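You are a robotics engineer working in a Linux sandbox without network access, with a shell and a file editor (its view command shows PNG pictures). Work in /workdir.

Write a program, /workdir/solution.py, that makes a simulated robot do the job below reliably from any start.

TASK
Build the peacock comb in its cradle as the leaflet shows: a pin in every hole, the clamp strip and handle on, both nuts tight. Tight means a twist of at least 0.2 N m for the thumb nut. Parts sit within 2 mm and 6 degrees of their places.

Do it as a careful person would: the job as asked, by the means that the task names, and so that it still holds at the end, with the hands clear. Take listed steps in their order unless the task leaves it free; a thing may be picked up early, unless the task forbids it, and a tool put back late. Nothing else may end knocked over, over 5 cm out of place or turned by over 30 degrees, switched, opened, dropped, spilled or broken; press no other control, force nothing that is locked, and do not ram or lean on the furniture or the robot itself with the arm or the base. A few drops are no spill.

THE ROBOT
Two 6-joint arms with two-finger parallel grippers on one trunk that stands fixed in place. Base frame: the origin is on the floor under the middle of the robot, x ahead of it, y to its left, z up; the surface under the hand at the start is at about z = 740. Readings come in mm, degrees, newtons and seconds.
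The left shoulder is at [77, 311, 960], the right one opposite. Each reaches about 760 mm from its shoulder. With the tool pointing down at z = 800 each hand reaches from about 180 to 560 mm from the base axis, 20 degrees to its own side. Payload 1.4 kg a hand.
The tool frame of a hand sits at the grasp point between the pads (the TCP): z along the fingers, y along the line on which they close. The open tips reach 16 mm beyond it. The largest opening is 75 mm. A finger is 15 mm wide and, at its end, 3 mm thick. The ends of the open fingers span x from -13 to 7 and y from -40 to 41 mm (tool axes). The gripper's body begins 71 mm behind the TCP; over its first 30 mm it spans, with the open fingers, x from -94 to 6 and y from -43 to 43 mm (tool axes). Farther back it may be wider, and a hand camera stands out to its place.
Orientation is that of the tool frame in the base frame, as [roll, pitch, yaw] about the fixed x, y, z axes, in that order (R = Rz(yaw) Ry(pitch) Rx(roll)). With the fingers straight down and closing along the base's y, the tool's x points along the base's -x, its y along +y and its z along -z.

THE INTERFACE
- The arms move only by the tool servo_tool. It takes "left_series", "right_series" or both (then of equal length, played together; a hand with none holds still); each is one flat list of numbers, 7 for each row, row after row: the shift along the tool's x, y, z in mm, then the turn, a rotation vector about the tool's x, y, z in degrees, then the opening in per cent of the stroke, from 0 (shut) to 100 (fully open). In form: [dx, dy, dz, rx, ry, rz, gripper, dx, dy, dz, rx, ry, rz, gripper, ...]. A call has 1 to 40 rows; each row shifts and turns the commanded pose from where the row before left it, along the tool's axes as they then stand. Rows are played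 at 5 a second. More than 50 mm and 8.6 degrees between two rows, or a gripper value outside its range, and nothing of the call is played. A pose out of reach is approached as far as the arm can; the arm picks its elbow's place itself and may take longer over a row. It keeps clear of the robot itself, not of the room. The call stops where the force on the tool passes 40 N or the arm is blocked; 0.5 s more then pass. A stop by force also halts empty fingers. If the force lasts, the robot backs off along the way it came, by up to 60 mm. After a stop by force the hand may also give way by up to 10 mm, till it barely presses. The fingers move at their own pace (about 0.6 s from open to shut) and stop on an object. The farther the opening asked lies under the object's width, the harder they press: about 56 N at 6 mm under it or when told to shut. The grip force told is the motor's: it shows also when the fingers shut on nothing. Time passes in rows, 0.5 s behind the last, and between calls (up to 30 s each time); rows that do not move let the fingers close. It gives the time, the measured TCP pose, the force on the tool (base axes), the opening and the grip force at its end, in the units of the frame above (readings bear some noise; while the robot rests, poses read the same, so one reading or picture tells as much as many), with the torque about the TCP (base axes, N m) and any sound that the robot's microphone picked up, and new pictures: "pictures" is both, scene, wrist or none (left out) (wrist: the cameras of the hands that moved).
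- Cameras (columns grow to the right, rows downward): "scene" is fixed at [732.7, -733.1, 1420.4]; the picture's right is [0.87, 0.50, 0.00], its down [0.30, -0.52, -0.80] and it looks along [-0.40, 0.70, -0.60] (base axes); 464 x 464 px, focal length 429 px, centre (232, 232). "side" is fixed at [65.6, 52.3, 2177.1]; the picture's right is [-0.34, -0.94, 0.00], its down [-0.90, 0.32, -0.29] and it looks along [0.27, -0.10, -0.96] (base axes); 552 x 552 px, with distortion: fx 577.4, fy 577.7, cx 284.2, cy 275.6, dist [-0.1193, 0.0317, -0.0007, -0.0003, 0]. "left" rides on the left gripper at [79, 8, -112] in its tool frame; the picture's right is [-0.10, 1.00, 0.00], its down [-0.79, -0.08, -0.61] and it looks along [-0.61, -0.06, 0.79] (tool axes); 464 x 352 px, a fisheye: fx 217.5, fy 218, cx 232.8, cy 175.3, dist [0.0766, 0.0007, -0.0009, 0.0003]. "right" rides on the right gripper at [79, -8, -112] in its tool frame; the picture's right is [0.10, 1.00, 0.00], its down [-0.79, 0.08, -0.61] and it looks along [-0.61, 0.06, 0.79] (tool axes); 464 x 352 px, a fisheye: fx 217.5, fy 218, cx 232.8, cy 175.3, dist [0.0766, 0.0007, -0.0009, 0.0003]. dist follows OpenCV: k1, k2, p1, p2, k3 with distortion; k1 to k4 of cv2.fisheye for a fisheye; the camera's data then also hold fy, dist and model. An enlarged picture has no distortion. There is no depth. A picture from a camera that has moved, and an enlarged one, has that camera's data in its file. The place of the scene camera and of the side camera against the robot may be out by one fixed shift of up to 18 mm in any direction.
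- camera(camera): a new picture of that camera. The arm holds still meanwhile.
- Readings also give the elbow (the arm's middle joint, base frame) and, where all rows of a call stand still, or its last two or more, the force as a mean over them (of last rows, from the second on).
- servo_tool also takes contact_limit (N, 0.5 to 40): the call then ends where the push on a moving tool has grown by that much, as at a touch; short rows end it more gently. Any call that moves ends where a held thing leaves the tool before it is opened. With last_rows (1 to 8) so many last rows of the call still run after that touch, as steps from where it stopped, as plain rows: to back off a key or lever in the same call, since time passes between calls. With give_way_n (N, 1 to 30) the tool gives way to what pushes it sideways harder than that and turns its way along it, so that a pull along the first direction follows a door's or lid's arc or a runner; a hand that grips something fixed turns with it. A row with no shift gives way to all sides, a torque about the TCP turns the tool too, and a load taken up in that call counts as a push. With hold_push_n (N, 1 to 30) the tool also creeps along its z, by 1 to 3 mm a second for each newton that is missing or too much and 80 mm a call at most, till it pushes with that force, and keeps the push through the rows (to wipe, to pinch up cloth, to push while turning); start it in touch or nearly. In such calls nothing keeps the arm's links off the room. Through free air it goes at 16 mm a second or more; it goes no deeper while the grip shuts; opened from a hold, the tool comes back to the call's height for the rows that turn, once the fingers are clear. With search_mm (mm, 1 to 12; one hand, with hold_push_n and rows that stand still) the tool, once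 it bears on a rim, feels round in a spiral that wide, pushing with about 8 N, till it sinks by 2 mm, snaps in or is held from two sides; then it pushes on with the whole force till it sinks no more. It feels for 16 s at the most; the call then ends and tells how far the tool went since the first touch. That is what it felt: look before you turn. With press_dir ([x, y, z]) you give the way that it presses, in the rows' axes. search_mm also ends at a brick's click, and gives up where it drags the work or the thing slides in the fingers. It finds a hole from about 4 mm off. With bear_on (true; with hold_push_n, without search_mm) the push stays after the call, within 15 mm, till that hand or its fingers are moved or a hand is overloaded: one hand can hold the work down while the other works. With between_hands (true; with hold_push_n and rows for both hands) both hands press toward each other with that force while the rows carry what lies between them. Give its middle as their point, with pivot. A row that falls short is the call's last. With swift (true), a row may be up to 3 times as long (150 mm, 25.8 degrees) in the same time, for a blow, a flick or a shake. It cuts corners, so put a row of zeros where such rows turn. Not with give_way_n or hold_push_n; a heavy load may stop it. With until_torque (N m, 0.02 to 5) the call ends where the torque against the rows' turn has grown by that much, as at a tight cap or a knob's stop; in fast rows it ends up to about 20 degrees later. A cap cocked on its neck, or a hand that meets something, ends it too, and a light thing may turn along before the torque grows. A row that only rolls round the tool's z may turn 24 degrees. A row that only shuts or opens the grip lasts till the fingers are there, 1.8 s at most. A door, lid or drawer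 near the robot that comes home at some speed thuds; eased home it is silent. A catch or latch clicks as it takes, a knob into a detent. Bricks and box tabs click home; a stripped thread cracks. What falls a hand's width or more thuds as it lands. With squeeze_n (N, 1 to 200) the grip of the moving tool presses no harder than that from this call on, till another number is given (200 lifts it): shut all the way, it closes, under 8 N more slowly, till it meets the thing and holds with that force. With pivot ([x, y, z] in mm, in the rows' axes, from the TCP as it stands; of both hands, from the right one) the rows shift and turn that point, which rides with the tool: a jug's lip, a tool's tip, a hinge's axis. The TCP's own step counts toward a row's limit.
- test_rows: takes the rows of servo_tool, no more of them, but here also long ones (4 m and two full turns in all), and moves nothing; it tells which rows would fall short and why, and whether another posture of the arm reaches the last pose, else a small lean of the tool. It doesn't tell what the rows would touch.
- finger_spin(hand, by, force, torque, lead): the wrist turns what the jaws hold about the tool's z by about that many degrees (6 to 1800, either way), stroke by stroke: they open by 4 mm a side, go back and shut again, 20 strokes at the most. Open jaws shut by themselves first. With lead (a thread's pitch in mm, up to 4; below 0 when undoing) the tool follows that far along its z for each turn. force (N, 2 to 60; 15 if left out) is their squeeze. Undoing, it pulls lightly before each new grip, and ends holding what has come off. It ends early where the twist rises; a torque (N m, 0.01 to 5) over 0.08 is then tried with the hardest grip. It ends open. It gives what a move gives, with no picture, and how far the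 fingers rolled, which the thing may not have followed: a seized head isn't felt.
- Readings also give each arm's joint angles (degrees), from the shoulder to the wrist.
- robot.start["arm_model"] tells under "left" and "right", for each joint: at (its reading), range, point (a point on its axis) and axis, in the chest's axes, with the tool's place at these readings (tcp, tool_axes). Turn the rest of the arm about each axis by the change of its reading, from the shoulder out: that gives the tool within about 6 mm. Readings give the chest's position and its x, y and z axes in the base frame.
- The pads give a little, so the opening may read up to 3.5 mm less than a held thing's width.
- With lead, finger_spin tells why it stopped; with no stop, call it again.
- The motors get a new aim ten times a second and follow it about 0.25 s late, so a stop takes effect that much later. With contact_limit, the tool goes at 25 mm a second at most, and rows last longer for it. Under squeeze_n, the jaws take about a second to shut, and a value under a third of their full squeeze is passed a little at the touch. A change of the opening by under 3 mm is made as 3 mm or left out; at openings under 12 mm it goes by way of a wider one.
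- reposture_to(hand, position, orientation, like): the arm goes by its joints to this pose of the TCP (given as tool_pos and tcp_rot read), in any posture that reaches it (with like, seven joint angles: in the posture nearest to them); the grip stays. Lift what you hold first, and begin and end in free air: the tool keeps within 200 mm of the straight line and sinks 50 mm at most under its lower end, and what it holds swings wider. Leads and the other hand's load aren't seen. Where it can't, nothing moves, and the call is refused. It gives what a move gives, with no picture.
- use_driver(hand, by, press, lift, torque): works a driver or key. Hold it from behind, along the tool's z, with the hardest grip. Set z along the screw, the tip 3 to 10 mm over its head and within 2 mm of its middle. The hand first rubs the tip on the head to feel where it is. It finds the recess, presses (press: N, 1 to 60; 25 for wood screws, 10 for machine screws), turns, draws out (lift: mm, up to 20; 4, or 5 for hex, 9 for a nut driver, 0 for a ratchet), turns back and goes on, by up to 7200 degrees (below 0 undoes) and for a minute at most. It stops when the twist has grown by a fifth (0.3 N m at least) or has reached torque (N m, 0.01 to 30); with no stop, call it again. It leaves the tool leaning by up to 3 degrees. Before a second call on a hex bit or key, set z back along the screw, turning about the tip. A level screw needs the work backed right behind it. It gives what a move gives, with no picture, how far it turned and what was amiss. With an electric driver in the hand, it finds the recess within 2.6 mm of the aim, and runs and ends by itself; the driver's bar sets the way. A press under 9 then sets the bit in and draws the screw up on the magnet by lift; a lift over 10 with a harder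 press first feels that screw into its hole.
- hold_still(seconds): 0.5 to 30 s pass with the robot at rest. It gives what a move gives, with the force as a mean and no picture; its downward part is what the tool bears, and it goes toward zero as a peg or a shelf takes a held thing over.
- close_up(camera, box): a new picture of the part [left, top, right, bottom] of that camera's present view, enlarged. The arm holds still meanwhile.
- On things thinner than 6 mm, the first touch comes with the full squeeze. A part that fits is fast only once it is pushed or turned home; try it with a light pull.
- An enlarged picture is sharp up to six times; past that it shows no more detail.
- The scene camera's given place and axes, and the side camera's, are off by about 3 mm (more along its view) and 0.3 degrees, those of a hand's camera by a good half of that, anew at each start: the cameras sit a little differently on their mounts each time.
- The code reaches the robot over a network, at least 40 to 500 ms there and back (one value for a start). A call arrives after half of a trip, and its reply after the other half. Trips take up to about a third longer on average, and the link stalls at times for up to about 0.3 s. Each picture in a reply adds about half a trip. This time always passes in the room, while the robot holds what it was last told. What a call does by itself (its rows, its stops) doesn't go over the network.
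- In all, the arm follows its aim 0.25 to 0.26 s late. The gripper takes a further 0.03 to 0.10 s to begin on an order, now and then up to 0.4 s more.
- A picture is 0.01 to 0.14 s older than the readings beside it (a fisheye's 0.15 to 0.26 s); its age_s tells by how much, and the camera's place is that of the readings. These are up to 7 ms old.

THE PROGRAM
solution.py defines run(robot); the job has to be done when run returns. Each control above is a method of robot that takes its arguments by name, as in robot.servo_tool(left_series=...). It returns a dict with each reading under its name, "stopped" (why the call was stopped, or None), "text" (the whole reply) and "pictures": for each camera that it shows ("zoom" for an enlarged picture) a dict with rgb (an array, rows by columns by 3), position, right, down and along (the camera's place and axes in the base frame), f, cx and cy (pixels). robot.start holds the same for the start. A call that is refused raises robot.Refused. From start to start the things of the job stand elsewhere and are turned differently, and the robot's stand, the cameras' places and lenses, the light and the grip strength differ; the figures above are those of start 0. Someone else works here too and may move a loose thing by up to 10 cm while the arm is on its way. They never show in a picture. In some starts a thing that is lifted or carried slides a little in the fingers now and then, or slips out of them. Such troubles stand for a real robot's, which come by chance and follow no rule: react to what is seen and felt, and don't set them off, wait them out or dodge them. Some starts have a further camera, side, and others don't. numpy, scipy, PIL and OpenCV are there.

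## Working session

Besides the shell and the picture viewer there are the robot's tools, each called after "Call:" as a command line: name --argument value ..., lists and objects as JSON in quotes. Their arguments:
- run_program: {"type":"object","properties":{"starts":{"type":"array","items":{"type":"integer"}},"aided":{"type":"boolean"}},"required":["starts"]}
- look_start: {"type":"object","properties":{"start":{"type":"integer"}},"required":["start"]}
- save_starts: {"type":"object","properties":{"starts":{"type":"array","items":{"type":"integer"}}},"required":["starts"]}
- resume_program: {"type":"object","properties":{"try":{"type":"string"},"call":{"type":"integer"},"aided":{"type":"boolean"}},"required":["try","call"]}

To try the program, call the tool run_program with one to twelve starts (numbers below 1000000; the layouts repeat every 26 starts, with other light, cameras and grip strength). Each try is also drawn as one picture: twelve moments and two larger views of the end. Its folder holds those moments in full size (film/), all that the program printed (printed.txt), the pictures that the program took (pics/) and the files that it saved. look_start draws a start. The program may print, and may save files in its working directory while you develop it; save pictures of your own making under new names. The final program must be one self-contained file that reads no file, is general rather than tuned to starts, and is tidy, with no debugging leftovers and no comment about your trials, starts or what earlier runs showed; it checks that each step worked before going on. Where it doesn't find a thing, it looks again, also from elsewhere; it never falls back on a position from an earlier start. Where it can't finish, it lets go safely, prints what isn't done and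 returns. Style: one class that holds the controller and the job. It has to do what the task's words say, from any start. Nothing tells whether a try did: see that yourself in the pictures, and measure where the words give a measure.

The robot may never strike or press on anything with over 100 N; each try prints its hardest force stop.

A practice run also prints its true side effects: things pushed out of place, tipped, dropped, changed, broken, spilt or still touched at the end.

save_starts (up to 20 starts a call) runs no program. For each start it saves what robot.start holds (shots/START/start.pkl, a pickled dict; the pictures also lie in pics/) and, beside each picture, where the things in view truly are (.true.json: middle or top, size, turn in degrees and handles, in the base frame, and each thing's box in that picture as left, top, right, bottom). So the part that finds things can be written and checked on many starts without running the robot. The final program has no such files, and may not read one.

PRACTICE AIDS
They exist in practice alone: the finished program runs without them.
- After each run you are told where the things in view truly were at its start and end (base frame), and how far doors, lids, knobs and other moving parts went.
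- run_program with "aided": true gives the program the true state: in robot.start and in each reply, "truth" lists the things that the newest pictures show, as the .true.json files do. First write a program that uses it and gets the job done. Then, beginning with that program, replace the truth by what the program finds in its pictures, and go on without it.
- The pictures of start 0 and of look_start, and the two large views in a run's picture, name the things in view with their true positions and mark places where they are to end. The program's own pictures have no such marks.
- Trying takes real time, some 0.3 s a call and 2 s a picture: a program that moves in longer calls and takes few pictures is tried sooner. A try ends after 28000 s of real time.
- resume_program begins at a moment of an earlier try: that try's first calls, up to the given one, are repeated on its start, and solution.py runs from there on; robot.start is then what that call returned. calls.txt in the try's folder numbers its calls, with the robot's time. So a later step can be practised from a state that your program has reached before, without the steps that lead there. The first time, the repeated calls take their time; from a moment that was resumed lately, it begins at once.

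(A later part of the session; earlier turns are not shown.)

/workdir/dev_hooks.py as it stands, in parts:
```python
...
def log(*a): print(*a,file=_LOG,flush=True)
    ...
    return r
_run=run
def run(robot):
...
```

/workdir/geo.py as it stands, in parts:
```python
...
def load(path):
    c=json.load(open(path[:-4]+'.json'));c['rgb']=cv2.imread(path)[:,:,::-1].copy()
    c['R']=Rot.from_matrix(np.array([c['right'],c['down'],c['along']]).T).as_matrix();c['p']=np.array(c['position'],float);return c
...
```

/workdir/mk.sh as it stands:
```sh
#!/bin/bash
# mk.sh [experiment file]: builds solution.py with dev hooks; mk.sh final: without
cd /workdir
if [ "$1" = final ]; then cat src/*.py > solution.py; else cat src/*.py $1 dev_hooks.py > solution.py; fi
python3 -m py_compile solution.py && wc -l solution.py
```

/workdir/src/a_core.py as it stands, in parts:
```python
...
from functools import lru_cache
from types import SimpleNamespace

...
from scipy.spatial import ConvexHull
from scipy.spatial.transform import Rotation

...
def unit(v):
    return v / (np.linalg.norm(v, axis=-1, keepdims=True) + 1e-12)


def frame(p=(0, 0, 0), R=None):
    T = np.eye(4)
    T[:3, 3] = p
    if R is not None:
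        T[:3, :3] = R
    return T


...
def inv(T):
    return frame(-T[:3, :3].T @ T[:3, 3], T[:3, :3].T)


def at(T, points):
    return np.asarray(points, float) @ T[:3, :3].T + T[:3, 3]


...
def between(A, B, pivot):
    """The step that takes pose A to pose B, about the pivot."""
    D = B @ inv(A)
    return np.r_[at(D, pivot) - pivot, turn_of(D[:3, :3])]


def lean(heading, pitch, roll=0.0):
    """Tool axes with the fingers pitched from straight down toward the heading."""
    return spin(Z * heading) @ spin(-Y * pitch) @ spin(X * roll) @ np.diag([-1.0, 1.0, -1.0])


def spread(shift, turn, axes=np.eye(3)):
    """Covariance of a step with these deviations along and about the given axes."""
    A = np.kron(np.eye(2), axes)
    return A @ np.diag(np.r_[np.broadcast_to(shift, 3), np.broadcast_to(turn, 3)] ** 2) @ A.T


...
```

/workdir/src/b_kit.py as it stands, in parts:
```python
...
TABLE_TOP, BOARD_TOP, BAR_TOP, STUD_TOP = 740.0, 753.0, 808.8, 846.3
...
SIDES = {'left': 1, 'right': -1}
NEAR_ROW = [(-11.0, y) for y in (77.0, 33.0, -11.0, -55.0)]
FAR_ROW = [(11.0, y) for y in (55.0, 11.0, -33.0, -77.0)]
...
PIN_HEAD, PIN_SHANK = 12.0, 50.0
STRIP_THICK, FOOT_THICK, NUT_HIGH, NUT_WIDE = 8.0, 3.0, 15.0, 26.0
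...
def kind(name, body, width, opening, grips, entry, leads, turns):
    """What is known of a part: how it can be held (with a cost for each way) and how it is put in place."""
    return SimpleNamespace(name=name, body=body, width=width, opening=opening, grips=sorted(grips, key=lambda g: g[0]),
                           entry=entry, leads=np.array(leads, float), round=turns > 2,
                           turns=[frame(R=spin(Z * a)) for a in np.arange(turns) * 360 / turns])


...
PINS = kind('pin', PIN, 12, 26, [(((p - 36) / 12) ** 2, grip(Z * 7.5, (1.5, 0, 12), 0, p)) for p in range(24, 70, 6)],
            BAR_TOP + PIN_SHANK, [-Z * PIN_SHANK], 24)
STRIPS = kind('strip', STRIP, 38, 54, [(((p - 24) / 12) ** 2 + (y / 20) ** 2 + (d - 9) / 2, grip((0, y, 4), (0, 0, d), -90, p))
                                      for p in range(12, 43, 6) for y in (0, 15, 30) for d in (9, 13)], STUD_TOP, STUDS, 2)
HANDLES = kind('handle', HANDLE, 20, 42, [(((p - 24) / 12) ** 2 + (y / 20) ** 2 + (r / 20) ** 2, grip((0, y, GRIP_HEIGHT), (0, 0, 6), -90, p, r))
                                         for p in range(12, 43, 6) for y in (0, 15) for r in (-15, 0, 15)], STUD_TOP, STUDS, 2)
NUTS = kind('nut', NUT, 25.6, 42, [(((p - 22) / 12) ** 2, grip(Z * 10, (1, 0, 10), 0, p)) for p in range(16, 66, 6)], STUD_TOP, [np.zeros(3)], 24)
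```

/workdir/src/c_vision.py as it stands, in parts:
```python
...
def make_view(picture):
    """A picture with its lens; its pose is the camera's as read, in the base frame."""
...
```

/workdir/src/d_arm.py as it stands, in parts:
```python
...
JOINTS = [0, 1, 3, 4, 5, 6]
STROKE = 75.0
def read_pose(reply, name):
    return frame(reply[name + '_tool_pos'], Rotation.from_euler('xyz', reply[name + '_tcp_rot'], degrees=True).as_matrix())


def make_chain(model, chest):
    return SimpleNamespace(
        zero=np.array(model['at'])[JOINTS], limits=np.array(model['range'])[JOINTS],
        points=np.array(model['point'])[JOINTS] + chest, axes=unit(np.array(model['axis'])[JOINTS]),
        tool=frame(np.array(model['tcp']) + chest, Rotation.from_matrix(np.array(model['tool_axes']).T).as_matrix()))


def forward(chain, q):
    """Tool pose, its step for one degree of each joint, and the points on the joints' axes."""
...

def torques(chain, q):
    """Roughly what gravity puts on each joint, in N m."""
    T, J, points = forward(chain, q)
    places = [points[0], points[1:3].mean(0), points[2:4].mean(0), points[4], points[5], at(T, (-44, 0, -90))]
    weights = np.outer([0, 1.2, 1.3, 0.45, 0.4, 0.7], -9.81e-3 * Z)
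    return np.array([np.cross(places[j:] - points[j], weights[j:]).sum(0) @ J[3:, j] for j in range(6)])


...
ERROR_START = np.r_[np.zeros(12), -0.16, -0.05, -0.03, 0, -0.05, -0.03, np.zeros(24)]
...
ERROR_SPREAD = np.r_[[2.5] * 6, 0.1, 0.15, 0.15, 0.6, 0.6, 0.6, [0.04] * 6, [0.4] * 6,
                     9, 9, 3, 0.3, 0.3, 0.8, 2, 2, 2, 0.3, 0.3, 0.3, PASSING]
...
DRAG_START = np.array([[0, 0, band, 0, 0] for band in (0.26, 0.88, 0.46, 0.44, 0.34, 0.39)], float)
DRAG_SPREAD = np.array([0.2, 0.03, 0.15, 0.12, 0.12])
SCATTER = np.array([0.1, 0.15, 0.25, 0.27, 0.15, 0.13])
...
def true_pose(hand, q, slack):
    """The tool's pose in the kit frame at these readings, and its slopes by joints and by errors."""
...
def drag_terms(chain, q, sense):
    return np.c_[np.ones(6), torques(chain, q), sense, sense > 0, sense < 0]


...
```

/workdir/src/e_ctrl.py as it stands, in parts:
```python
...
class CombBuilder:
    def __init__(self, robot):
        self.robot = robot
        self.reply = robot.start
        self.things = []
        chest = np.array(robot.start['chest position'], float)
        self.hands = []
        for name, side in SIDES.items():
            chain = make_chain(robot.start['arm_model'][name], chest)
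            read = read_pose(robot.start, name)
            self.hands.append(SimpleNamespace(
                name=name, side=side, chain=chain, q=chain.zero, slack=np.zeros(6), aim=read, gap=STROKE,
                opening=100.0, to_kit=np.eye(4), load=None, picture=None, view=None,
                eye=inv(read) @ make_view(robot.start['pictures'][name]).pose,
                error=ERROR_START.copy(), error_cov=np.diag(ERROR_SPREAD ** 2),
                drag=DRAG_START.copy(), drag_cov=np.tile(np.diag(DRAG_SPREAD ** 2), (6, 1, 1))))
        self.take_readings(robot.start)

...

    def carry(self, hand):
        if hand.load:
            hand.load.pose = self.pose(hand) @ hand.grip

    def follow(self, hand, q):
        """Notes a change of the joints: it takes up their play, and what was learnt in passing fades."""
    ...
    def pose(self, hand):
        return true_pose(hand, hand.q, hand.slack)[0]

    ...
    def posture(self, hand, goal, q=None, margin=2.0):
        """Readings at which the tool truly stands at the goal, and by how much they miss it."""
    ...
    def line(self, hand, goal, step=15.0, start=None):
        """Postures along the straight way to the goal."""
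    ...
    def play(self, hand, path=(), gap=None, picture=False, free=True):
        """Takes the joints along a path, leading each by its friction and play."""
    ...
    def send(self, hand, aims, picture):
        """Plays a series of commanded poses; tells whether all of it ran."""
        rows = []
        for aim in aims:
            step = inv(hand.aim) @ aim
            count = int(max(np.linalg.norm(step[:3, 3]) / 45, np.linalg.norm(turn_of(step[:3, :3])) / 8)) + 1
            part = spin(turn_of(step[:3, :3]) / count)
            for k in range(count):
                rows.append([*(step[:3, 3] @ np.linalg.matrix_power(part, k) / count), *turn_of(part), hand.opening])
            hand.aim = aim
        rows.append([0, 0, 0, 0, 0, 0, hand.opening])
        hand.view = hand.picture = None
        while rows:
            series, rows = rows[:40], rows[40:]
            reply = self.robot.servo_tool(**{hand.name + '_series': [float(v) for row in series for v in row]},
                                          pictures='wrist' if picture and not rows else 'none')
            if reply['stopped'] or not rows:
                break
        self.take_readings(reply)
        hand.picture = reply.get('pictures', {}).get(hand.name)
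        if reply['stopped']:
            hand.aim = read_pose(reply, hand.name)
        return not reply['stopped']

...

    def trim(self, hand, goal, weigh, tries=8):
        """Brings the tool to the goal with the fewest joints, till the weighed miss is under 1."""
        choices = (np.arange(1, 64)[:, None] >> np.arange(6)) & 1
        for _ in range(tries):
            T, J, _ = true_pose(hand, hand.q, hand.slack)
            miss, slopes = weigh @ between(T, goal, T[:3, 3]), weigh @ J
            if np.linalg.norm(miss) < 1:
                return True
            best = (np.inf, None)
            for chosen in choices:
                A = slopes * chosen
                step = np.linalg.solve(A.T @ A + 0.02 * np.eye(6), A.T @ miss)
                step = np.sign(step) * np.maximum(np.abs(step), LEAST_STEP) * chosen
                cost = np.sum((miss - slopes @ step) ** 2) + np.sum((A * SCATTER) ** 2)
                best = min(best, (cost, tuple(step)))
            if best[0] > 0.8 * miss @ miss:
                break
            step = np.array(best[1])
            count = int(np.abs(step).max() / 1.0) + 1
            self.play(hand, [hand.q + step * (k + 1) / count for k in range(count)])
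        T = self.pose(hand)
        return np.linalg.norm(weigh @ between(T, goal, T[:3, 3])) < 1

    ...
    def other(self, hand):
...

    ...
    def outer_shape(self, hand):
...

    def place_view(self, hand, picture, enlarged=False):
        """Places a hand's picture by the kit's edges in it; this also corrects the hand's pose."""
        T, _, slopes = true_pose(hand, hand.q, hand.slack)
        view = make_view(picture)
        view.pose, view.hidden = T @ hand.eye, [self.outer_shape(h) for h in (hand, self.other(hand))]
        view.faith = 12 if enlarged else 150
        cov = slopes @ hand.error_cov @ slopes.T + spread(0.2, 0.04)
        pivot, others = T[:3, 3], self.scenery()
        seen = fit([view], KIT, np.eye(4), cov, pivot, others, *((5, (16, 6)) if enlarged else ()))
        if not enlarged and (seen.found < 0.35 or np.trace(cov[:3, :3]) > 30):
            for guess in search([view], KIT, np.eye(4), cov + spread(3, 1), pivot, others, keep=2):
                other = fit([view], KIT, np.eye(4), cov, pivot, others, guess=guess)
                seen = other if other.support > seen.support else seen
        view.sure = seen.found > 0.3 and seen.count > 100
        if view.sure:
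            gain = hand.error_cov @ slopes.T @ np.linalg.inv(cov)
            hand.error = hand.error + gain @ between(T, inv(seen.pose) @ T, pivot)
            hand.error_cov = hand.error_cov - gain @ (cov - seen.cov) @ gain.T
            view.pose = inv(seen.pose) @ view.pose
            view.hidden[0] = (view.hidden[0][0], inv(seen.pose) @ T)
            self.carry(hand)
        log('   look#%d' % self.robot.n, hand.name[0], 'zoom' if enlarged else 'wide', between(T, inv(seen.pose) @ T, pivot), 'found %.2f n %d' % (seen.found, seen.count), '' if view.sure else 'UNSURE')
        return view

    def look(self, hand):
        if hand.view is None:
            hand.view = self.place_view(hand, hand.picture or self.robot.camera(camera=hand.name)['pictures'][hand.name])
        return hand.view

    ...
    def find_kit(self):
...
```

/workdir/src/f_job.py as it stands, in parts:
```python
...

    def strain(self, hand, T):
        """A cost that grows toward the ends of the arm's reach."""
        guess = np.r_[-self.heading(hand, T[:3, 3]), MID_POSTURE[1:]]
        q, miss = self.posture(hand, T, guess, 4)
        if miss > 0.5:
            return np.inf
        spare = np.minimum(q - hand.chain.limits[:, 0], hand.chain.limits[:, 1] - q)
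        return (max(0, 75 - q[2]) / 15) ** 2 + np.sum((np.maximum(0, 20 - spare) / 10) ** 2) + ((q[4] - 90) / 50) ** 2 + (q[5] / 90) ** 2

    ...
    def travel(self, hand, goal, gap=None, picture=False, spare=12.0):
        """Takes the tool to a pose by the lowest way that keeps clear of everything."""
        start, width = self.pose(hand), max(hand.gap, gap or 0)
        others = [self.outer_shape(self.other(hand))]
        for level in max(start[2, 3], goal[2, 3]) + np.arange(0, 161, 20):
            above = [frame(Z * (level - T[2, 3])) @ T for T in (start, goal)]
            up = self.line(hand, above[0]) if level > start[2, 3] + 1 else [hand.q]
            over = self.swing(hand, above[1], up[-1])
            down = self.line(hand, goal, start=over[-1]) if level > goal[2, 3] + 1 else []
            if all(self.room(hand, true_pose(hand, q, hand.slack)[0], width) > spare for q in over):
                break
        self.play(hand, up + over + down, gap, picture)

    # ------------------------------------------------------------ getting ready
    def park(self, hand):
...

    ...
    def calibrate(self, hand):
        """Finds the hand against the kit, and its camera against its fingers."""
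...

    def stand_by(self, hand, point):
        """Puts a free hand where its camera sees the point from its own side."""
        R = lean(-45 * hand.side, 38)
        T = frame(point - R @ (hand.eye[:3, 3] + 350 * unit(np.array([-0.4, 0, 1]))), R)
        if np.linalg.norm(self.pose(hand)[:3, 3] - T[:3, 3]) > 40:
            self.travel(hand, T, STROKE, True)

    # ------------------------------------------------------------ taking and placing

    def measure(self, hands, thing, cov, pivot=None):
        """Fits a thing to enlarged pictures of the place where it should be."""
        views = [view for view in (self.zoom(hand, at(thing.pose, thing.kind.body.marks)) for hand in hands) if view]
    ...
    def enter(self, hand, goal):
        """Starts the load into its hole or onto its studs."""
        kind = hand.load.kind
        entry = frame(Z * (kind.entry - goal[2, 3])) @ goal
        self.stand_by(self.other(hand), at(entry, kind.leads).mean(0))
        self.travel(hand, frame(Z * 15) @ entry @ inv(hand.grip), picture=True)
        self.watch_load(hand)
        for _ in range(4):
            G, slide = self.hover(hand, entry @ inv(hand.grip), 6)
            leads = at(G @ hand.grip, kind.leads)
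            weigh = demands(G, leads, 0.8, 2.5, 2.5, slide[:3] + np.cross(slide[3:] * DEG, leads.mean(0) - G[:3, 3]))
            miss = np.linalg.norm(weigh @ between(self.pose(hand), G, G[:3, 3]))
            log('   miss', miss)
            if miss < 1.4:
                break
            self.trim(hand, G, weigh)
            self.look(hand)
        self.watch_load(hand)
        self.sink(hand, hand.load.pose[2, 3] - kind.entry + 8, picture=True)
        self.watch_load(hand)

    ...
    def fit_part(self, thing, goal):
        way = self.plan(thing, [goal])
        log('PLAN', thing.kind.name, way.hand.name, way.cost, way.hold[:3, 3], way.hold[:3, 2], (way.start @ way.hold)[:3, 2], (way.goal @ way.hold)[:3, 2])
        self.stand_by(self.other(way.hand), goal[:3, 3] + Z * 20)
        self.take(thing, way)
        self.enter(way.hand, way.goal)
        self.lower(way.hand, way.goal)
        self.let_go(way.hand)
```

View /workdir/tmp/m.png

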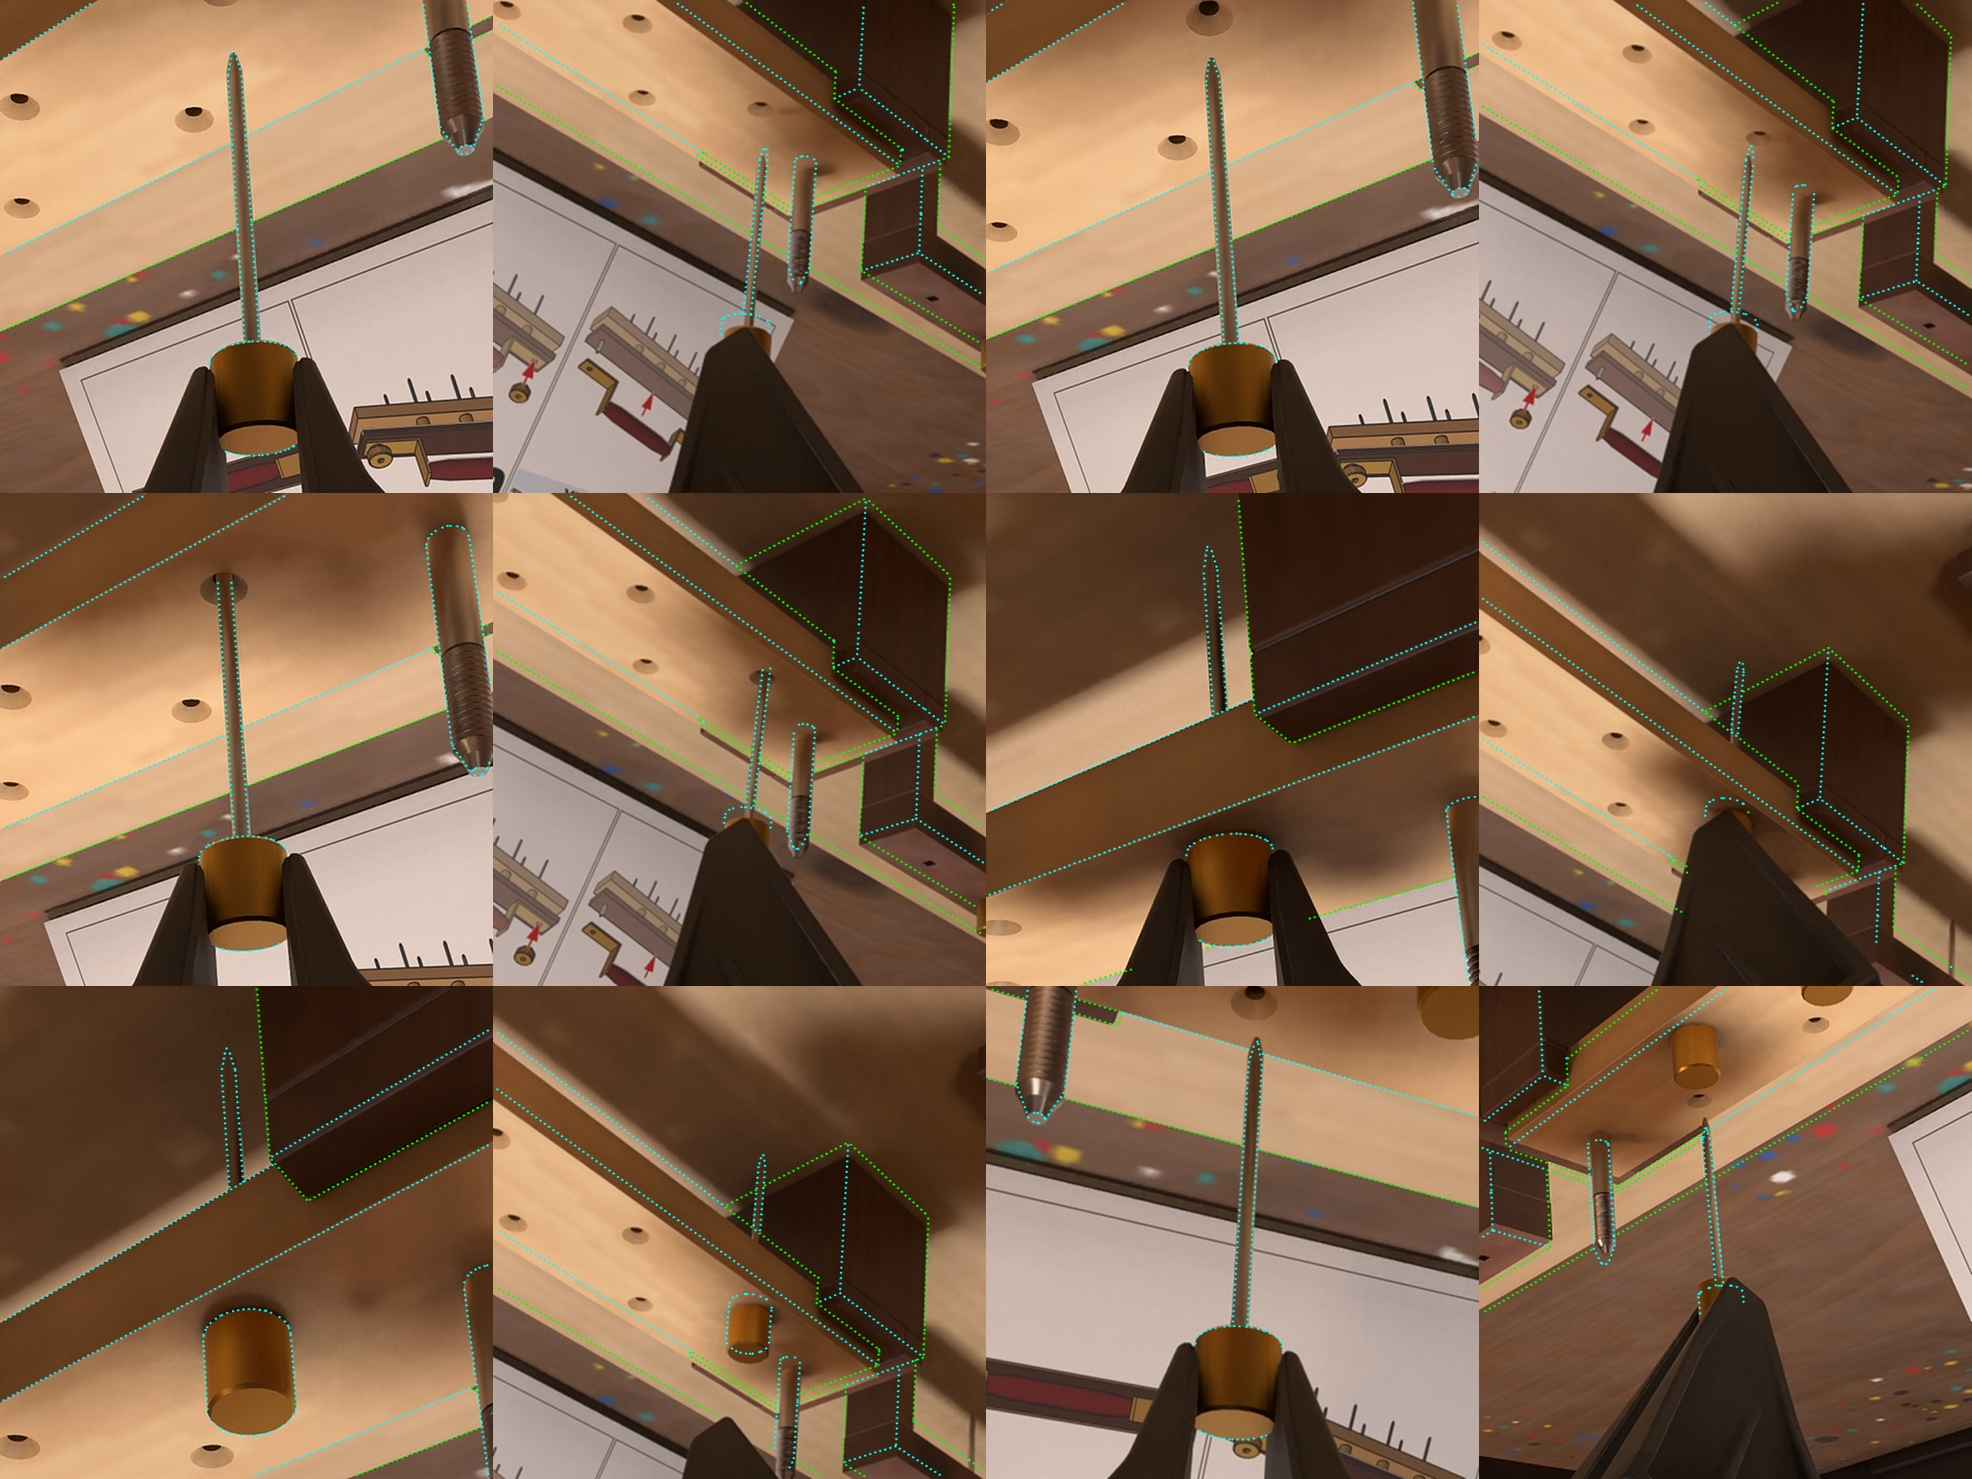

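```bash
cd /workdir && ls runs/012_start0/pics | head -60 | tr '\n' ' '; python3 - <<'E'
import json,glob,numpy as np
for f in sorted(glob.glob('/workdir/runs/012_start0/pics/*.json'))[4:50]:
    if 'true' in f: continue
    c=json.load(open(f));print(f[-16:],c['position'],c['along'],c.get('age_s'),round(c['f']),c['cx'],c['cy'])
E
```

```text
000_left.json 000_left.png 000_right.json 000_right.png 000_scene.json 000_scene.png 000_side.json 000_side.png 004_left.json 004_left.png 006_left.json 006_left.png 007_zoom.json 007_zoom.png 008_zoom.json 008_zoom.png 010_left.json 010_left.png 012_right.json 012_right.png 013_right.json 013_right.png 015_zoom.json 015_zoom.png 016_zoom.json 016_zoom.png 017_right.json 017_right.png 019_right.json 019_right.png 020_left.json 020_left.png 022_zoom.json 022_zoom.png 023_left.json 023_left.png 024_zoom.json 024_zoom.png 026_left.json 026_left.png 029_left.json 029_left.png 031_zoom.json 031_zoom.png 032_zoom.json 032_zoom.png 035_left.json 035_left.png 036_zoom.json 036_zoom.png 038_zoom.json 038_zoom.png 039_left.json 039_left.png 040_zoom.json 040_zoom.png 041_zoom.json 041_zoom.png 042_left.json 042_left.png cs/004_left.json [294.7, 161.2, 1025.5] [0.6289, -0.4804, -0.6113] 0.235 218 232.8 175.3
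cs/006_left.json [301.5, 76.0, 984.6] [0.4557, -0.5182, -0.7237] 0.215 218 232.8 175.3
cs/007_zoom.json [301.5, 76.0, 984.6] [0.4557, -0.5182, -0.7237] 0.233 1182 -110.4 333.4
cs/008_zoom.json [301.5, 76.0, 984.6] [0.4557, -0.5183, -0.7237] 0.225 1190 572.1 280.7
cs/010_left.json [297.7, 195.0, 1006.6] [0.6514, -0.7195, -0.2406] 0.23 218 232.8 175.3
s/012_right.json [288.2, -191.9, 1027.9] [0.675, 0.4084, -0.6146] 0.243 218 232.8 175.3
s/013_right.json [296.8, -111.5, 984.0] [0.4765, 0.4955, -0.7262] 0.233 218 232.8 175.3
cs/015_zoom.json [296.8, -111.4, 984.0] [0.4766, 0.4956, -0.726] 0.257 1201 -90.0 281.4
cs/016_zoom.json [296.9, -111.4, 984.0] [0.4766, 0.4957, -0.726] 0.249 1178 582.3 333.5
s/017_right.json [302.4, -233.7, 1006.9] [0.629, 0.735, -0.2533] 0.254 218 232.8 175.3
s/019_right.json [291.3, -156.0, 1003.3] [0.6264, 0.7387, -0.2491] 0.254 218 232.8 175.3
cs/020_left.json [405.0, 219.7, 909.4] [0.9159, -0.2992, -0.2675] 0.224 218 232.8 175.3
cs/022_zoom.json [405.0, 219.7, 909.4] [0.9158, -0.2992, -0.2677] 0.222 1060 252.8 752.6
cs/023_left.json [403.1, 217.7, 884.0] [0.9148, -0.2981, -0.2726] 0.246 218 232.8 175.3
cs/024_zoom.json [403.1, 217.7, 884.0] [0.9148, -0.2982, -0.2728] 0.224 1031 228.4 588.7
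cs/026_left.json [403.7, 221.3, 869.2] [0.9156, -0.2915, -0.277] 0.239 218 232.8 175.3
cs/029_left.json [386.5, 128.3, 936.0] [0.8066, -0.5216, -0.278] 0.22 218 232.8 175.3
cs/031_zoom.json [386.5, 128.3, 936.0] [0.8066, -0.5215, -0.2782] 0.228 1004 235.7 486.2
cs/032_zoom.json [290.8, -156.4, 1002.1] [0.6258, 0.7379, -0.2529] 0.236 1231 290.9 482.4
cs/035_left.json [388.8, 125.5, 927.4] [0.8137, -0.5116, -0.2761] 0.228 218 232.8 175.3
cs/036_zoom.json [388.8, 125.5, 927.5] [0.8142, -0.511, -0.2757] 0.239 993 228.2 486.3
cs/038_zoom.json [290.7, -156.4, 1001.9] [0.6257, 0.7377, -0.2536] 0.254 1220 302.7 504.7
cs/039_left.json [388.4, 126.2, 918.7] [0.8085, -0.5071, -0.2989] 0.216 218 232.8 175.3
cs/040_zoom.json [388.4, 126.2, 918.6] [0.8085, -0.5071, -0.299] 0.214 1001 225.6 488.4
cs/041_zoom.json [290.6, -156.5, 1001.8] [0.6255, 0.7377, -0.2541] 0.259 1208 290.5 543.4
cs/042_left.json [385.4, 127.7, 869.7] [0.8108, -0.5247, -0.2594] 0.239 218 232.8 175.3
cs/044_zoom.json [385.4, 127.7, 869.7] [0.8107, -0.5249, -0.2593] 0.24 990 225.7 483.1
cs/045_zoom.json [290.6, -156.7, 1001.7] [0.6252, 0.7376, -0.2549] 0.238 1148 271.6 656.0
cs/047_left.json [386.7, 128.2, 907.9] [0.8138, -0.5239, -0.2517] 0.226 218 232.8 175.3
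cs/048_zoom.json [386.8, 128.2, 908.1] [0.8139, -0.524, -0.2512] 0.214 1058 247.1 731.6
cs/049_zoom.json [290.5, -156.7, 1001.5] [0.6251, 0.7375, -0.2555] 0.229 1148 277.3 656.0
s/051_right.json [290.8, -197.0, 1004.9] [0.6339, 0.7364, -0.2362] 0.229 218 232.8 175.3
cs/052_left.json [403.3, 262.3, 909.1] [0.9169, -0.2948, -0.2693] 0.237 218 232.8 175.3
cs/054_zoom.json [403.2, 262.2, 908.6] [0.9162, -0.2949, -0.271] 0.235 1072 253.1 761.4
cs/055_left.json [405.6, 260.7, 884.3] [0.9133, -0.3002, -0.2755] 0.223 218 232.8 175.3
cs/056_zoom.json [405.6, 260.7, 884.3] [0.9132, -0.3002, -0.2756] 0.238 1033 230.7 584.4
cs/060_left.json [405.6, 262.5, 870.1] [0.9103, -0.3045, -0.2802] 0.216 218 232.8 175.3
cs/062_left.json [386.6, 84.5, 936.9] [0.7977, -0.5358, -0.2768] 0.215 218 232.8 175.3
cs/064_zoom.json [386.5, 84.5, 936.8] [0.7977, -0.5358, -0.277] 0.216 1004 225.6 486.2
cs/065_zoom.json [290.7, -197.8, 1004.5] [0.6342, 0.7357, -0.2378] 0.238 1222 296.6 504.8
cs/067_left.json [390.7, 83.4, 927.3] [0.7969, -0.5386, -0.2734] 0.243 218 232.8 175.3
cs/068_zoom.json [390.7, 83.4, 927.2] [0.7969, -0.5386, -0.2734] 0.234 987 228.2 492.4
cs/069_zoom.json [290.6, -197.8, 1004.4] [0.6343, 0.7356, -0.2379] 0.249 1211 296.4 532.1
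cs/070_left.json [390.5, 84.2, 917.0] [0.7919, -0.5337, -0.2965] 0.225 218 232.8 175.3
cs/072_zoom.json [390.5, 84.2, 916.9] [0.7919, -0.5337, -0.2965] 0.236 987 228.2 492.4
cs/073_zoom.json [290.5, -197.9, 1004.4] [0.6343, 0.7356, -0.238] 0.261 1192 290.0 575.0
```

```bash
cd /workdir && cat > tmp/a.py <<'E'
exec(open('/workdir/dv.py').read())
st=pickle.load(open('shots/0/start.pkl','rb'))
ch={h:make_chain(st['arm_model'][h],np.array(st['chest position'])) for h in SIDES}
def skeleton(chain,q):
    T,_,p=forward(chain,q)
    j=np.r_[p[1:4],at(T,[(-44,0,-200),(-44,0,-100),(0,0,0),(70,0,-112)])]
    return np.concatenate([np.linspace(a,b,6) for a,b in zip(j,j[1:])])
D=pickle.load(open('runs/012_start0/log.pkl','rb'))
q={h:ch[h].zero for h in SIDES}
for d in D:
    if d['kind']=='play':
        q[d['h']]=d['q']
        a,b=(skeleton(ch[h],q[h]) for h in SIDES)
        M=np.linalg.norm(a[:,None]-b,axis=2);i,j=np.unravel_index(M.argmin(),M.shape)
        if M.min()<170 and (d['n']<232 or d['n'] in (287,290,291,305,350)): print(d['n'],d['h'][0],round(M.min()),(i//6,i%6),(j//6,j%6),end=' | ')
T,_,p=forward(ch['left'],ch['left'].zero);print(at(inv(T),p))
E
python3 tmp/a.py | sed 's/np.int64//g'; grep -c . runs/012_start0/calls.txt; grep -n "^#21[0-9]" runs/012_start0/dev.txt | cut -c1-150
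```

```text
9 r 121 ((4), (5)) ((3), (5)) | 13 r 155 ((4), (5)) ((4), (5)) | 21 l 162 ((4), (1)) ((4), (5)) | 24 l 163 ((4), (1)) ((4), (5)) | 25 l 164 ((4), (1)) ((4), (5)) | 29 l 164 ((4), (1)) ((4), (5)) | 32 l 159 ((3), (3)) ((4), (5)) | 35 l 159 ((3), (3)) ((4), (5)) | 36 l 162 ((3), (5)) ((4), (5)) | 48 l 157 ((4), (1)) ((4), (5)) | 51 l 159 ((4), (1)) ((4), (5)) | 55 l 159 ((3), (5)) ((4), (5)) | 58 l 160 ((3), (3)) ((4), (5)) | 61 l 159 ((3), (3)) ((4), (5)) | 62 l 161 ((3), (5)) ((4), (5)) | 73 r 163 ((4), (5)) ((4), (1)) | 76 r 164 ((4), (5)) ((4), (1)) | 80 r 163 ((4), (5)) ((3), (5)) | 83 r 157 ((4), (5)) ((3), (3)) | 86 r 157 ((4), (5)) ((3), (3)) | 87 r 160 ((4), (5)) ((3), (5)) | 90 l 127 ((4), (5)) ((3), (4)) | 98 r 162 ((4), (5)) ((4), (1)) | 101 r 162 ((4), (5)) ((4), (1)) | 105 r 161 ((4), (5)) ((3), (5)) | 108 r 156 ((4), (5)) ((3), (3)) | 111 r 156 ((4), (5)) ((3), (3)) | 112 r 159 ((4), (5)) ((3), (5)) | 132 r 168 ((4), (5)) ((3), (1)) | 135 r 168 ((4), (5)) ((3), (1)) | 146 r 156 ((4), (5)) ((5), (4)) | 149 r 159 ((4), (5)) ((5), (4)) | 153 r 160 ((4), (5)) ((3), (4)) | 156 r 153 ((4), (5)) ((3), (2)) | 159 r 153 ((4), (5)) ((3), (2)) | 160 r 159 ((4), (5)) ((3), (4)) | 163 r 165 ((4), (5)) ((4), (5)) | 171 l 160 ((4), (2)) ((4), (5)) | 174 l 160 ((4), (1)) ((4), (5)) | 175 l 161 ((4), (1)) ((4), (5)) | 179 l 160 ((3), (5)) ((4), (5)) | 182 l 156 ((3), (3)) ((4), (5)) | 185 l 157 ((3), (3)) ((4), (5)) | 186 l 161 ((3), (5)) ((4), (5)) | 189 r 131 ((3), (4)) ((4), (5)) | 198 l 161 ((4), (2)) ((4), (5)) | 201 l 163 ((4), (1)) ((4), (5)) | 202 l 163 ((4), (1)) ((4), (5)) | 204 l 163 ((4), (1)) ((4), (5)) | 205 l 163 ((4), (1)) ((4), (5)) | 209 l 163 ((4), (1)) ((4), (5)) | 212 l 158 ((3), (3)) ((4), (5)) | 215 l 158 ((3), (3)) ((4), (5)) | 216 l 163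 ((3), (5)) ((4), (5)) | 220 r 77 ((4), (5)) ((4), (5)) | 222 r 86 ((4), (5)) ((4), (5)) | 225 r 76 ((4), (5)) ((4), (5)) | 227 r 73 ((4), (5)) ((4), (5)) | 228 r 75 ((4), (5)) ((4), (5)) | 230 r 73 ((4), (5)) ((4), (5)) | 231 r 75 ((4), (5)) ((4), (5)) | 287 r 88 ((4), (3)) ((4), (5)) | 290 r 83 ((4), (3)) ((4), (5)) | 291 r 83 ((4), (3)) ((4), (5)) | 305 r 68 ((4), (1)) ((4), (5)) | 350 r 89 ((4), (2)) ((4), (5)) | [[ 205.97 -157.75   89.5 ]
 [ 189.04 -146.68   48.72]
 [ 170.39 -130.43 -214.11]
 [ -43.34    0.95 -240.25]
 [ -77.68   20.57 -166.23]
 [ -43.98   -0.02 -130.95]]
356
450:#212 l t358 rows 12 at [  6.1  58.5 827.3] err [ 0.3  0.4  0.5  0.  -0.1 -0.1] dq [  0.1   2.1   8.1 -12.2  -0.   -0.4] F [0.4, -0.3, 0.8] [0.0, 0
457:#215 l t361 rows 0 at [  6.1  58.4 826.3] err [ 0.1 -0.1 -1.1 -0.1 -0.2 -0. ] dq  F [0.1, -0.1, 1.2] [-0.01, 0.07, 0.05] gap 26.5 0.1
458:#216 l t363 rows 3 at [  7.8  58.6 866.7] err [ 1.8  0.2  0.4 -0.1 -0.4 -0. ] dq [-0.  -3.5 -3.9  7.4 -0.  -0. ] F [-0.7, 0.3, -2.9] [-0.04, -0.06
465:#219 l t371 rows 23 at [-127.7  120.5  976.3] err [-0.1  1.7  0.1 -0.2 -0.5  0.1] dq [ -0.6 -37.2  24.9  12.4  -9.4 -12.1] F [1.3, -1.4, 0.6] [0.0
```

```bash
cd /workdir && cat > sub.py <<'E'
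def sub(f,a,b,n=1):
    s=open('/workdir/'+f).read();assert s.count(a)>=1,(f,a);open('/workdir/'+f,'w').write(s.replace(a,b) if n==0 else s.replace(a,b,n))
def cut(f,a,b,new):
    s=open('/workdir/'+f).read();i=s.index(a);j=s.index(b,i) if b else len(s);open('/workdir/'+f,'w').write(s[:i]+new+s[j:])
E
python3 - <<'E'
from sub import *
sub('src/d_arm.py','''def torques(''','''def skeleton(chain, q):
    """Points along the arm's links, the hand and its camera."""
    T, _, points = forward(chain, q)
    joints = np.r_[points[1:4], at(T, [(-44, 0, -200), (-44, 0, -100), (0, 0, 0), (70, 0, -112)])]
    return np.linspace(joints[:-1], joints[1:], 6).reshape(-1, 3)


def torques(''')
cut('src/e_ctrl.py',"            self.hands.append(","    def carry",'''            eye = inv(read) @ make_view(robot.start['pictures'][name]).pose
            self.hands.append(SimpleNamespace(
                name=name, side=side, chain=chain, q=chain.zero, slack=np.zeros(6), aim=read, astray=np.zeros(6, bool),
                gap=STROKE, opening=100.0, to_kit=np.eye(4), load=None, grip=None, view=None, eye=eye, eye_as_read=eye,
                error=ERROR_START.copy(), error_cov=np.diag(ERROR_SPREAD ** 2),
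                drag=DRAG_START.copy(), drag_cov=np.tile(np.diag(DRAG_SPREAD ** 2), (6, 1, 1))))
        self.take_readings(robot.start)

    # ------------------------------------------------------------ readings

    def take_readings(self, reply):
        self.reply = reply
        for hand in self.hands:
            hand.gap = reply[hand.name + '_finger_gap']
            self.note_pose(hand, read_pose(reply, hand.name), np.array(reply[hand.name + '_joint angles'], float)[JOINTS])

    def note_pose(self, hand, read, q):
        """Refines the joint angles by the tool's pose as read."""
        T, J, _ = forward(hand.chain, q)
        weight = 1 / np.array([0.08, 0.08, 0.08, 0.04, 0.04, 0.04])
        miss = between(T, read, T[:3, 3]) * weight
        self.follow(hand, q + np.linalg.lstsq(np.r_[J * weight[:, None], np.eye(6) / 0.05], np.r_[miss, np.zeros(6)], rcond=None)[0])
        self.carry(hand)

''')
sub('src/e_ctrl.py','''        rows.append([0, 0, 0, 0, 0, 0, hand.opening])
        hand.view = hand.picture = None
''','''        rows += [[0, 0, 0, 0, 0, 0, hand.opening]] * (4 if picture else 2)
        hand.view = None
''')
cut('src/e_ctrl.py',"            if reply['stopped'] or not rows:","    def trim",'''            short = bool(reply['stopped']) or 'out of reach' in reply['text']
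            if short:
                break
        self.take_readings(reply)
        if short:
            hand.aim, hand.astray = read_pose(reply, hand.name), np.ones(6, bool)
        if hand.name in reply.get('pictures', {}):
            hand.view = self.place_view(hand, reply['pictures'][hand.name])
        return not short

    def learn_drag(self, hand, command, sense):
        """Learns from a free move how the joints lag; after a stop, where their command truly stands."""
        terms = drag_terms(hand.chain, hand.q, sense)
        surprise = (command - hand.q - (terms * hand.drag).sum(1)) * (sense != 0)
        anew = (hand.astray | (np.abs(surprise) > 2)) & (sense != 0)
        if anew.any():
            log('   resync', surprise, anew)
            hand.aim, hand.astray = forward(hand.chain, command - surprise * anew)[0], hand.astray & ~anew
        for j in np.flatnonzero((sense != 0) & ~anew):
            gain = hand.drag_cov[j] @ terms[j]
            variance = terms[j] @ gain + SCATTER[j] ** 2
            hand.drag[j] += gain * np.clip(surprise[j], -0.6, 0.6) / variance
            hand.drag_cov[j] -= np.outer(gain, gain) / variance

''')
sub('src/e_ctrl.py','''        T, _, slopes = true_pose(hand, hand.q, hand.slack)
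        view = make_view(picture)
''','''        view = make_view(picture)
        self.note_pose(hand, view.pose @ inv(hand.eye_as_read), hand.q)
        T, _, slopes = true_pose(hand, hand.q, hand.slack)
''')
sub('src/e_ctrl.py',"hand.picture or self.robot.camera","self.robot.camera")
sub('src/e_ctrl.py',"cov = slopes @ hand.error_cov @ slopes.T + spread(0.2, 0.04)","cov = slopes @ hand.error_cov @ slopes.T + spread(0.25, 0.06)")
sub('src/e_ctrl.py',"((5, (16, 6)) if","((5, (20, 6)) if")
sub('src/e_ctrl.py',"seen.found > 0.3 and seen.count > 100","seen.found > 0.3 and seen.count > 50")
sub('src/f_job.py','''        others = [self.outer_shape(self.other(hand))]
''','')
sub('src/f_job.py','''        self.play(hand, up + over + down, gap, picture)
''','''        other = self.other(hand)
        if min(self.apart(hand, q, other.q) for q in over + down) < min(130, self.apart(hand, hand.q, other.q) - 5):
            self.park(other)
        self.play(hand, up + over + down, gap, picture)
''')
sub('src/f_job.py','''    def strain(''','''    def apart(self, hand, q, other_q):
        """The distance between the two arms."""
        return cdist(skeleton(hand.chain, q), skeleton(self.other(hand).chain, other_q)).min()

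    def strain(''')
sub('src/a_core.py','from scipy.spatial.transform','from scipy.spatial.distance import cdist\nfrom scipy.spatial.transform')
cut('src/f_job.py',"    def stand_by","    # -----",'''    def stand_by(self, hand, point):
        """Puts a free hand where its camera sees the point from its own side, clear of the other arm."""
        for distance, heading in product((350, 400, 450), (45, 60, 75)):
            R = lean(-heading * hand.side, 38)
            T = frame(point - R @ (hand.eye[:3, 3] + distance * unit(np.array([-0.4, 0, 1]))), R)
            if self.apart(hand, self.posture(hand, T)[0], self.other(hand).q) > 145:
                if np.linalg.norm(self.pose(hand)[:3, 3] - T[:3, 3]) > 70:
                    self.travel(hand, T, STROKE, True)
                return

''')
sub('src/a_core.py','from types','from itertools import product\nfrom types')
sub('src/f_job.py','''        self.stand_by(self.other(hand), at(entry, kind.leads).mean(0))
        self.travel(hand, frame(Z * 15) @ entry @ inv(hand.grip), picture=True)
''','''        self.travel(hand, frame(Z * 15) @ entry @ inv(hand.grip), picture=True)
        self.stand_by(self.other(hand), np.r_[goal[:2, 3], 835])
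''')
sub('src/f_job.py','''        self.stand_by(self.other(way.hand), goal[:3, 3] + Z * 20)
''','')
sub('dev_hooks.py','_run=run','''def dump(b):
    hs=[SimpleNamespace(**{**vars(h),'view':None,'load':None if h.load is None else [t is h.load for t in b.things].index(True)}) for h in b.hands]
    pickle.dump((hs,[{**vars(t),'kind':t.kind.name} for t in b.things]),open('state_%d.pkl'%b.robot.n,'wb'));log('STATE',b.robot.n)
def restore(robot,path,start=0):
    b=CombBuilder(SimpleNamespace(start=pickle.load(open('/workdir/shots/%d/start.pkl'%start,'rb'))));b.robot=robot
    if path:
        b.hands,ts=pickle.load(open('/workdir/'+path,'rb'));K={k.name:k for k in (PINS,STRIPS,HANDLES,NUTS)}
        b.things=[SimpleNamespace(**{**t,'kind':K[t['kind']]}) for t in ts]
        for h in b.hands: h.load=None if h.load is None else b.things[h.load]
    return b
_run=run''')
E
cat > exp/e5.py <<'E'


def run(robot):
    b=restore(robot,None);r=robot._r;b.robot=SimpleNamespace(start=b.reply);b.find_kit();b.robot=robot
    log(list(robot.start))
    b.take_readings(robot.hold_still(seconds=0.5))
    for h in b.hands:
        h.aim=read_pose(b.reply,h.name);h.astray[:]=True;h.opening=h.gap/.75
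    pins=[SimpleNamespace(kind=PINS,pose=frame((*h,BAR_TOP))) for h in NEAR_ROW+FAR_ROW]
    strip=SimpleNamespace(kind=STRIPS,pose=frame((-105,200,761)))
    handle=SimpleNamespace(kind=HANDLES,pose=frame((-105,-200,753)))
    nuts=[SimpleNamespace(kind=NUTS,pose=frame((x-511,y+20,753))) for x,y in ((428,-66),(456,-192))]
    b.things=pins+[strip,handle]+nuts
    b.play(b.hands[0],b.line(b.hands[0],frame(Z*40)@b.pose(b.hands[0])))
    for hand in b.hands: b.park(hand)
    for hand in b.hands:
        b.calibrate(hand);b.park(hand)
    dump(b)
    b.fit_part(strip,frame(Z*(BAR_TOP+PIN_HEAD)))
    dump(b)
    b.fit_part(handle,frame(Z*(BAR_TOP+PIN_HEAD+STRIP_THICK)))
    dump(b)
E
./mk.sh exp/e5.py
```

```text
1064 solution.py
```

Call:
resume_program --try "012_start0" --call 216

```text
start 0: the program ran to its end; ended at 376 s after 4 calls; force stops 0; side effects: none; picture: runs/013_start0/film.png
truly, at the start (base frame, mm): comb pin middle [531.0, 180.0, 788.0], turned -90.0 degrees; comb pin middle [531.0, 222.0, 788.0], turned -90.0 degrees; comb pin middle [531.0, 264.0, 788.0], turned -90.0 degrees; comb pin middle [531.0, 306.0, 788.0], turned -90.0 degrees; comb pin middle [531.0, -220.0, 788.0], turned -90.0 degrees; comb pin middle [531.0, -262.0, 788.0], turned -90.0 degrees; comb pin middle [531.0, -304.0, 788.0], turned -90.0 degrees; comb pin middle [531.0, -346.0, 788.0], turned -90.0 degrees; clamp strip middle [406.0, 180.0, 765.0], turned -90.0 degrees; comb handle middle [406.0, -220.0, 775.0], turned -90.0 degrees; thumb nut middle [428.0, -66.0, 760.0], turned 125.0 degrees; thumb nut middle [456.0, -192.0, 760.0], turned -65.0 degrees
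truly, at the end (base frame, mm): comb pin middle [500.0, 58.0, 790.0], turned -105.0 degrees; comb pin middle [500.0, 14.0, 790.0], turned -105.0 degrees; comb pin middle [522.0, -8.0, 790.0], turned -120.0 degrees; comb pin middle [522.0, 36.0, 790.0], turned -120.0 degrees; comb pin middle [499.0, -30.0, 790.0], turned -75.0 degrees; comb pin middle [499.0, -74.0, 790.0], turned -60.0 degrees; comb pin middle [521.0, -96.0, 790.0], turned -75.0 degrees; comb pin middle [521.0, -53.0, 790.0], turned -60.0 degrees; clamp strip middle [406.0, 180.0, 765.0], turned -90.0 degrees; comb handle middle [406.0, -220.0, 775.0], turned -90.0 degrees; thumb nut middle [428.0, -66.0, 760.0], turned 124.0 degrees; thumb nut middle [456.0, -192.0, 760.0], turned -65.0 degrees; comb bar middle [510.0, -19.0, 821.0], turned -90.0 degrees; kit board middle [481.0, -20.0, 773.0], turned -90.0 degrees; leaflet middle [774.0, 61.0, 873.0], turned -90.0 degrees
on.py", line 1032, in _p
    r=_play(self,hand,path,*a,**k);T=self.pose(hand);n=hand.name
  File "solution.py", line 652, in play
    if self.send(hand, aims, picture) and free and len(steps):
       ~~~~~~~~~^^^^^^^^^^^^^^^^^^^^^
  File "solution.py", line 669, in send
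    reply = self.robot.servo_tool(**{hand.name + '_series': [float(v) for row in series for v in row]},
                                  pictures='wrist' if picture and not rows else 'none')
  File "solution.py", line 1024, in f
    s.n+=1;r=v(*a,**kw)
             ~^^^^^^^^^
           ~~~~~~~~~~~~^^
Refused: 100.13333333333333 is not a number from 0 to 100
```

```bash
cd /workdir && sed -i 's|h.opening=h.gap/.75|h.opening=min(100,h.gap/.75)|' exp/e5.py && ./mk.sh exp/e5.py
```

```text
1064 solution.py
```

Call:
resume_program --try "012_start0" --call 216

```text
start 0: the program ran to its end; ended at 593 s after 115 calls; force stops 1, the hardest at 52 N; side effects: none; picture: runs/014_start0/film.png
truly, at the start (base frame, mm): comb pin middle [531.0, 180.0, 788.0], turned -90.0 degrees; comb pin middle [531.0, 222.0, 788.0], turned -90.0 degrees; comb pin middle [531.0, 264.0, 788.0], turned -90.0 degrees; comb pin middle [531.0, 306.0, 788.0], turned -90.0 degrees; comb pin middle [531.0, -220.0, 788.0], turned -90.0 degrees; comb pin middle [531.0, -262.0, 788.0], turned -90.0 degrees; comb pin middle [531.0, -304.0, 788.0], turned -90.0 degrees; comb pin middle [531.0, -346.0, 788.0], turned -90.0 degrees; clamp strip middle [406.0, 180.0, 765.0], turned -90.0 degrees; comb handle middle [406.0, -220.0, 775.0], turned -90.0 degrees; thumb nut middle [428.0, -66.0, 760.0], turned 125.0 degrees; thumb nut middle [456.0, -192.0, 760.0], turned -65.0 degrees
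truly, at the end (base frame, mm): comb pin middle [500.0, 58.0, 790.0], turned -105.0 degrees; comb pin middle [500.0, 14.0, 790.0], turned -105.0 degrees; comb pin middle [522.0, -8.0, 790.0], turned -120.0 degrees; comb pin middle [522.0, 36.0, 790.0], turned -120.0 degrees; comb pin middle [499.0, -30.0, 790.0], turned -72.0 degrees; comb pin middle [499.0, -74.0, 790.0], turned -60.0 degrees; comb pin middle [521.0, -96.0, 790.0], turned -75.0 degrees; comb pin middle [521.0, -53.0, 790.0], turned -60.0 degrees; clamp strip middle [443.0, 211.0, 757.0], turned -88.0 degrees; comb handle middle [510.0, -20.0, 843.0], turned -90.0 degrees; thumb nut middle [428.0, -66.0, 760.0], turned 124.0 degrees; thumb nut middle [456.0, -192.0, 760.0], turned -65.0 degrees; comb bar middle [510.0, -20.0, 821.0], turned -90.0 degrees; kit board middle [481.0, -20.0, 773.0], turned -90.0 degrees; leaflet middle [774.0, 61.0, 873.0], turned -90.0 degrees
```

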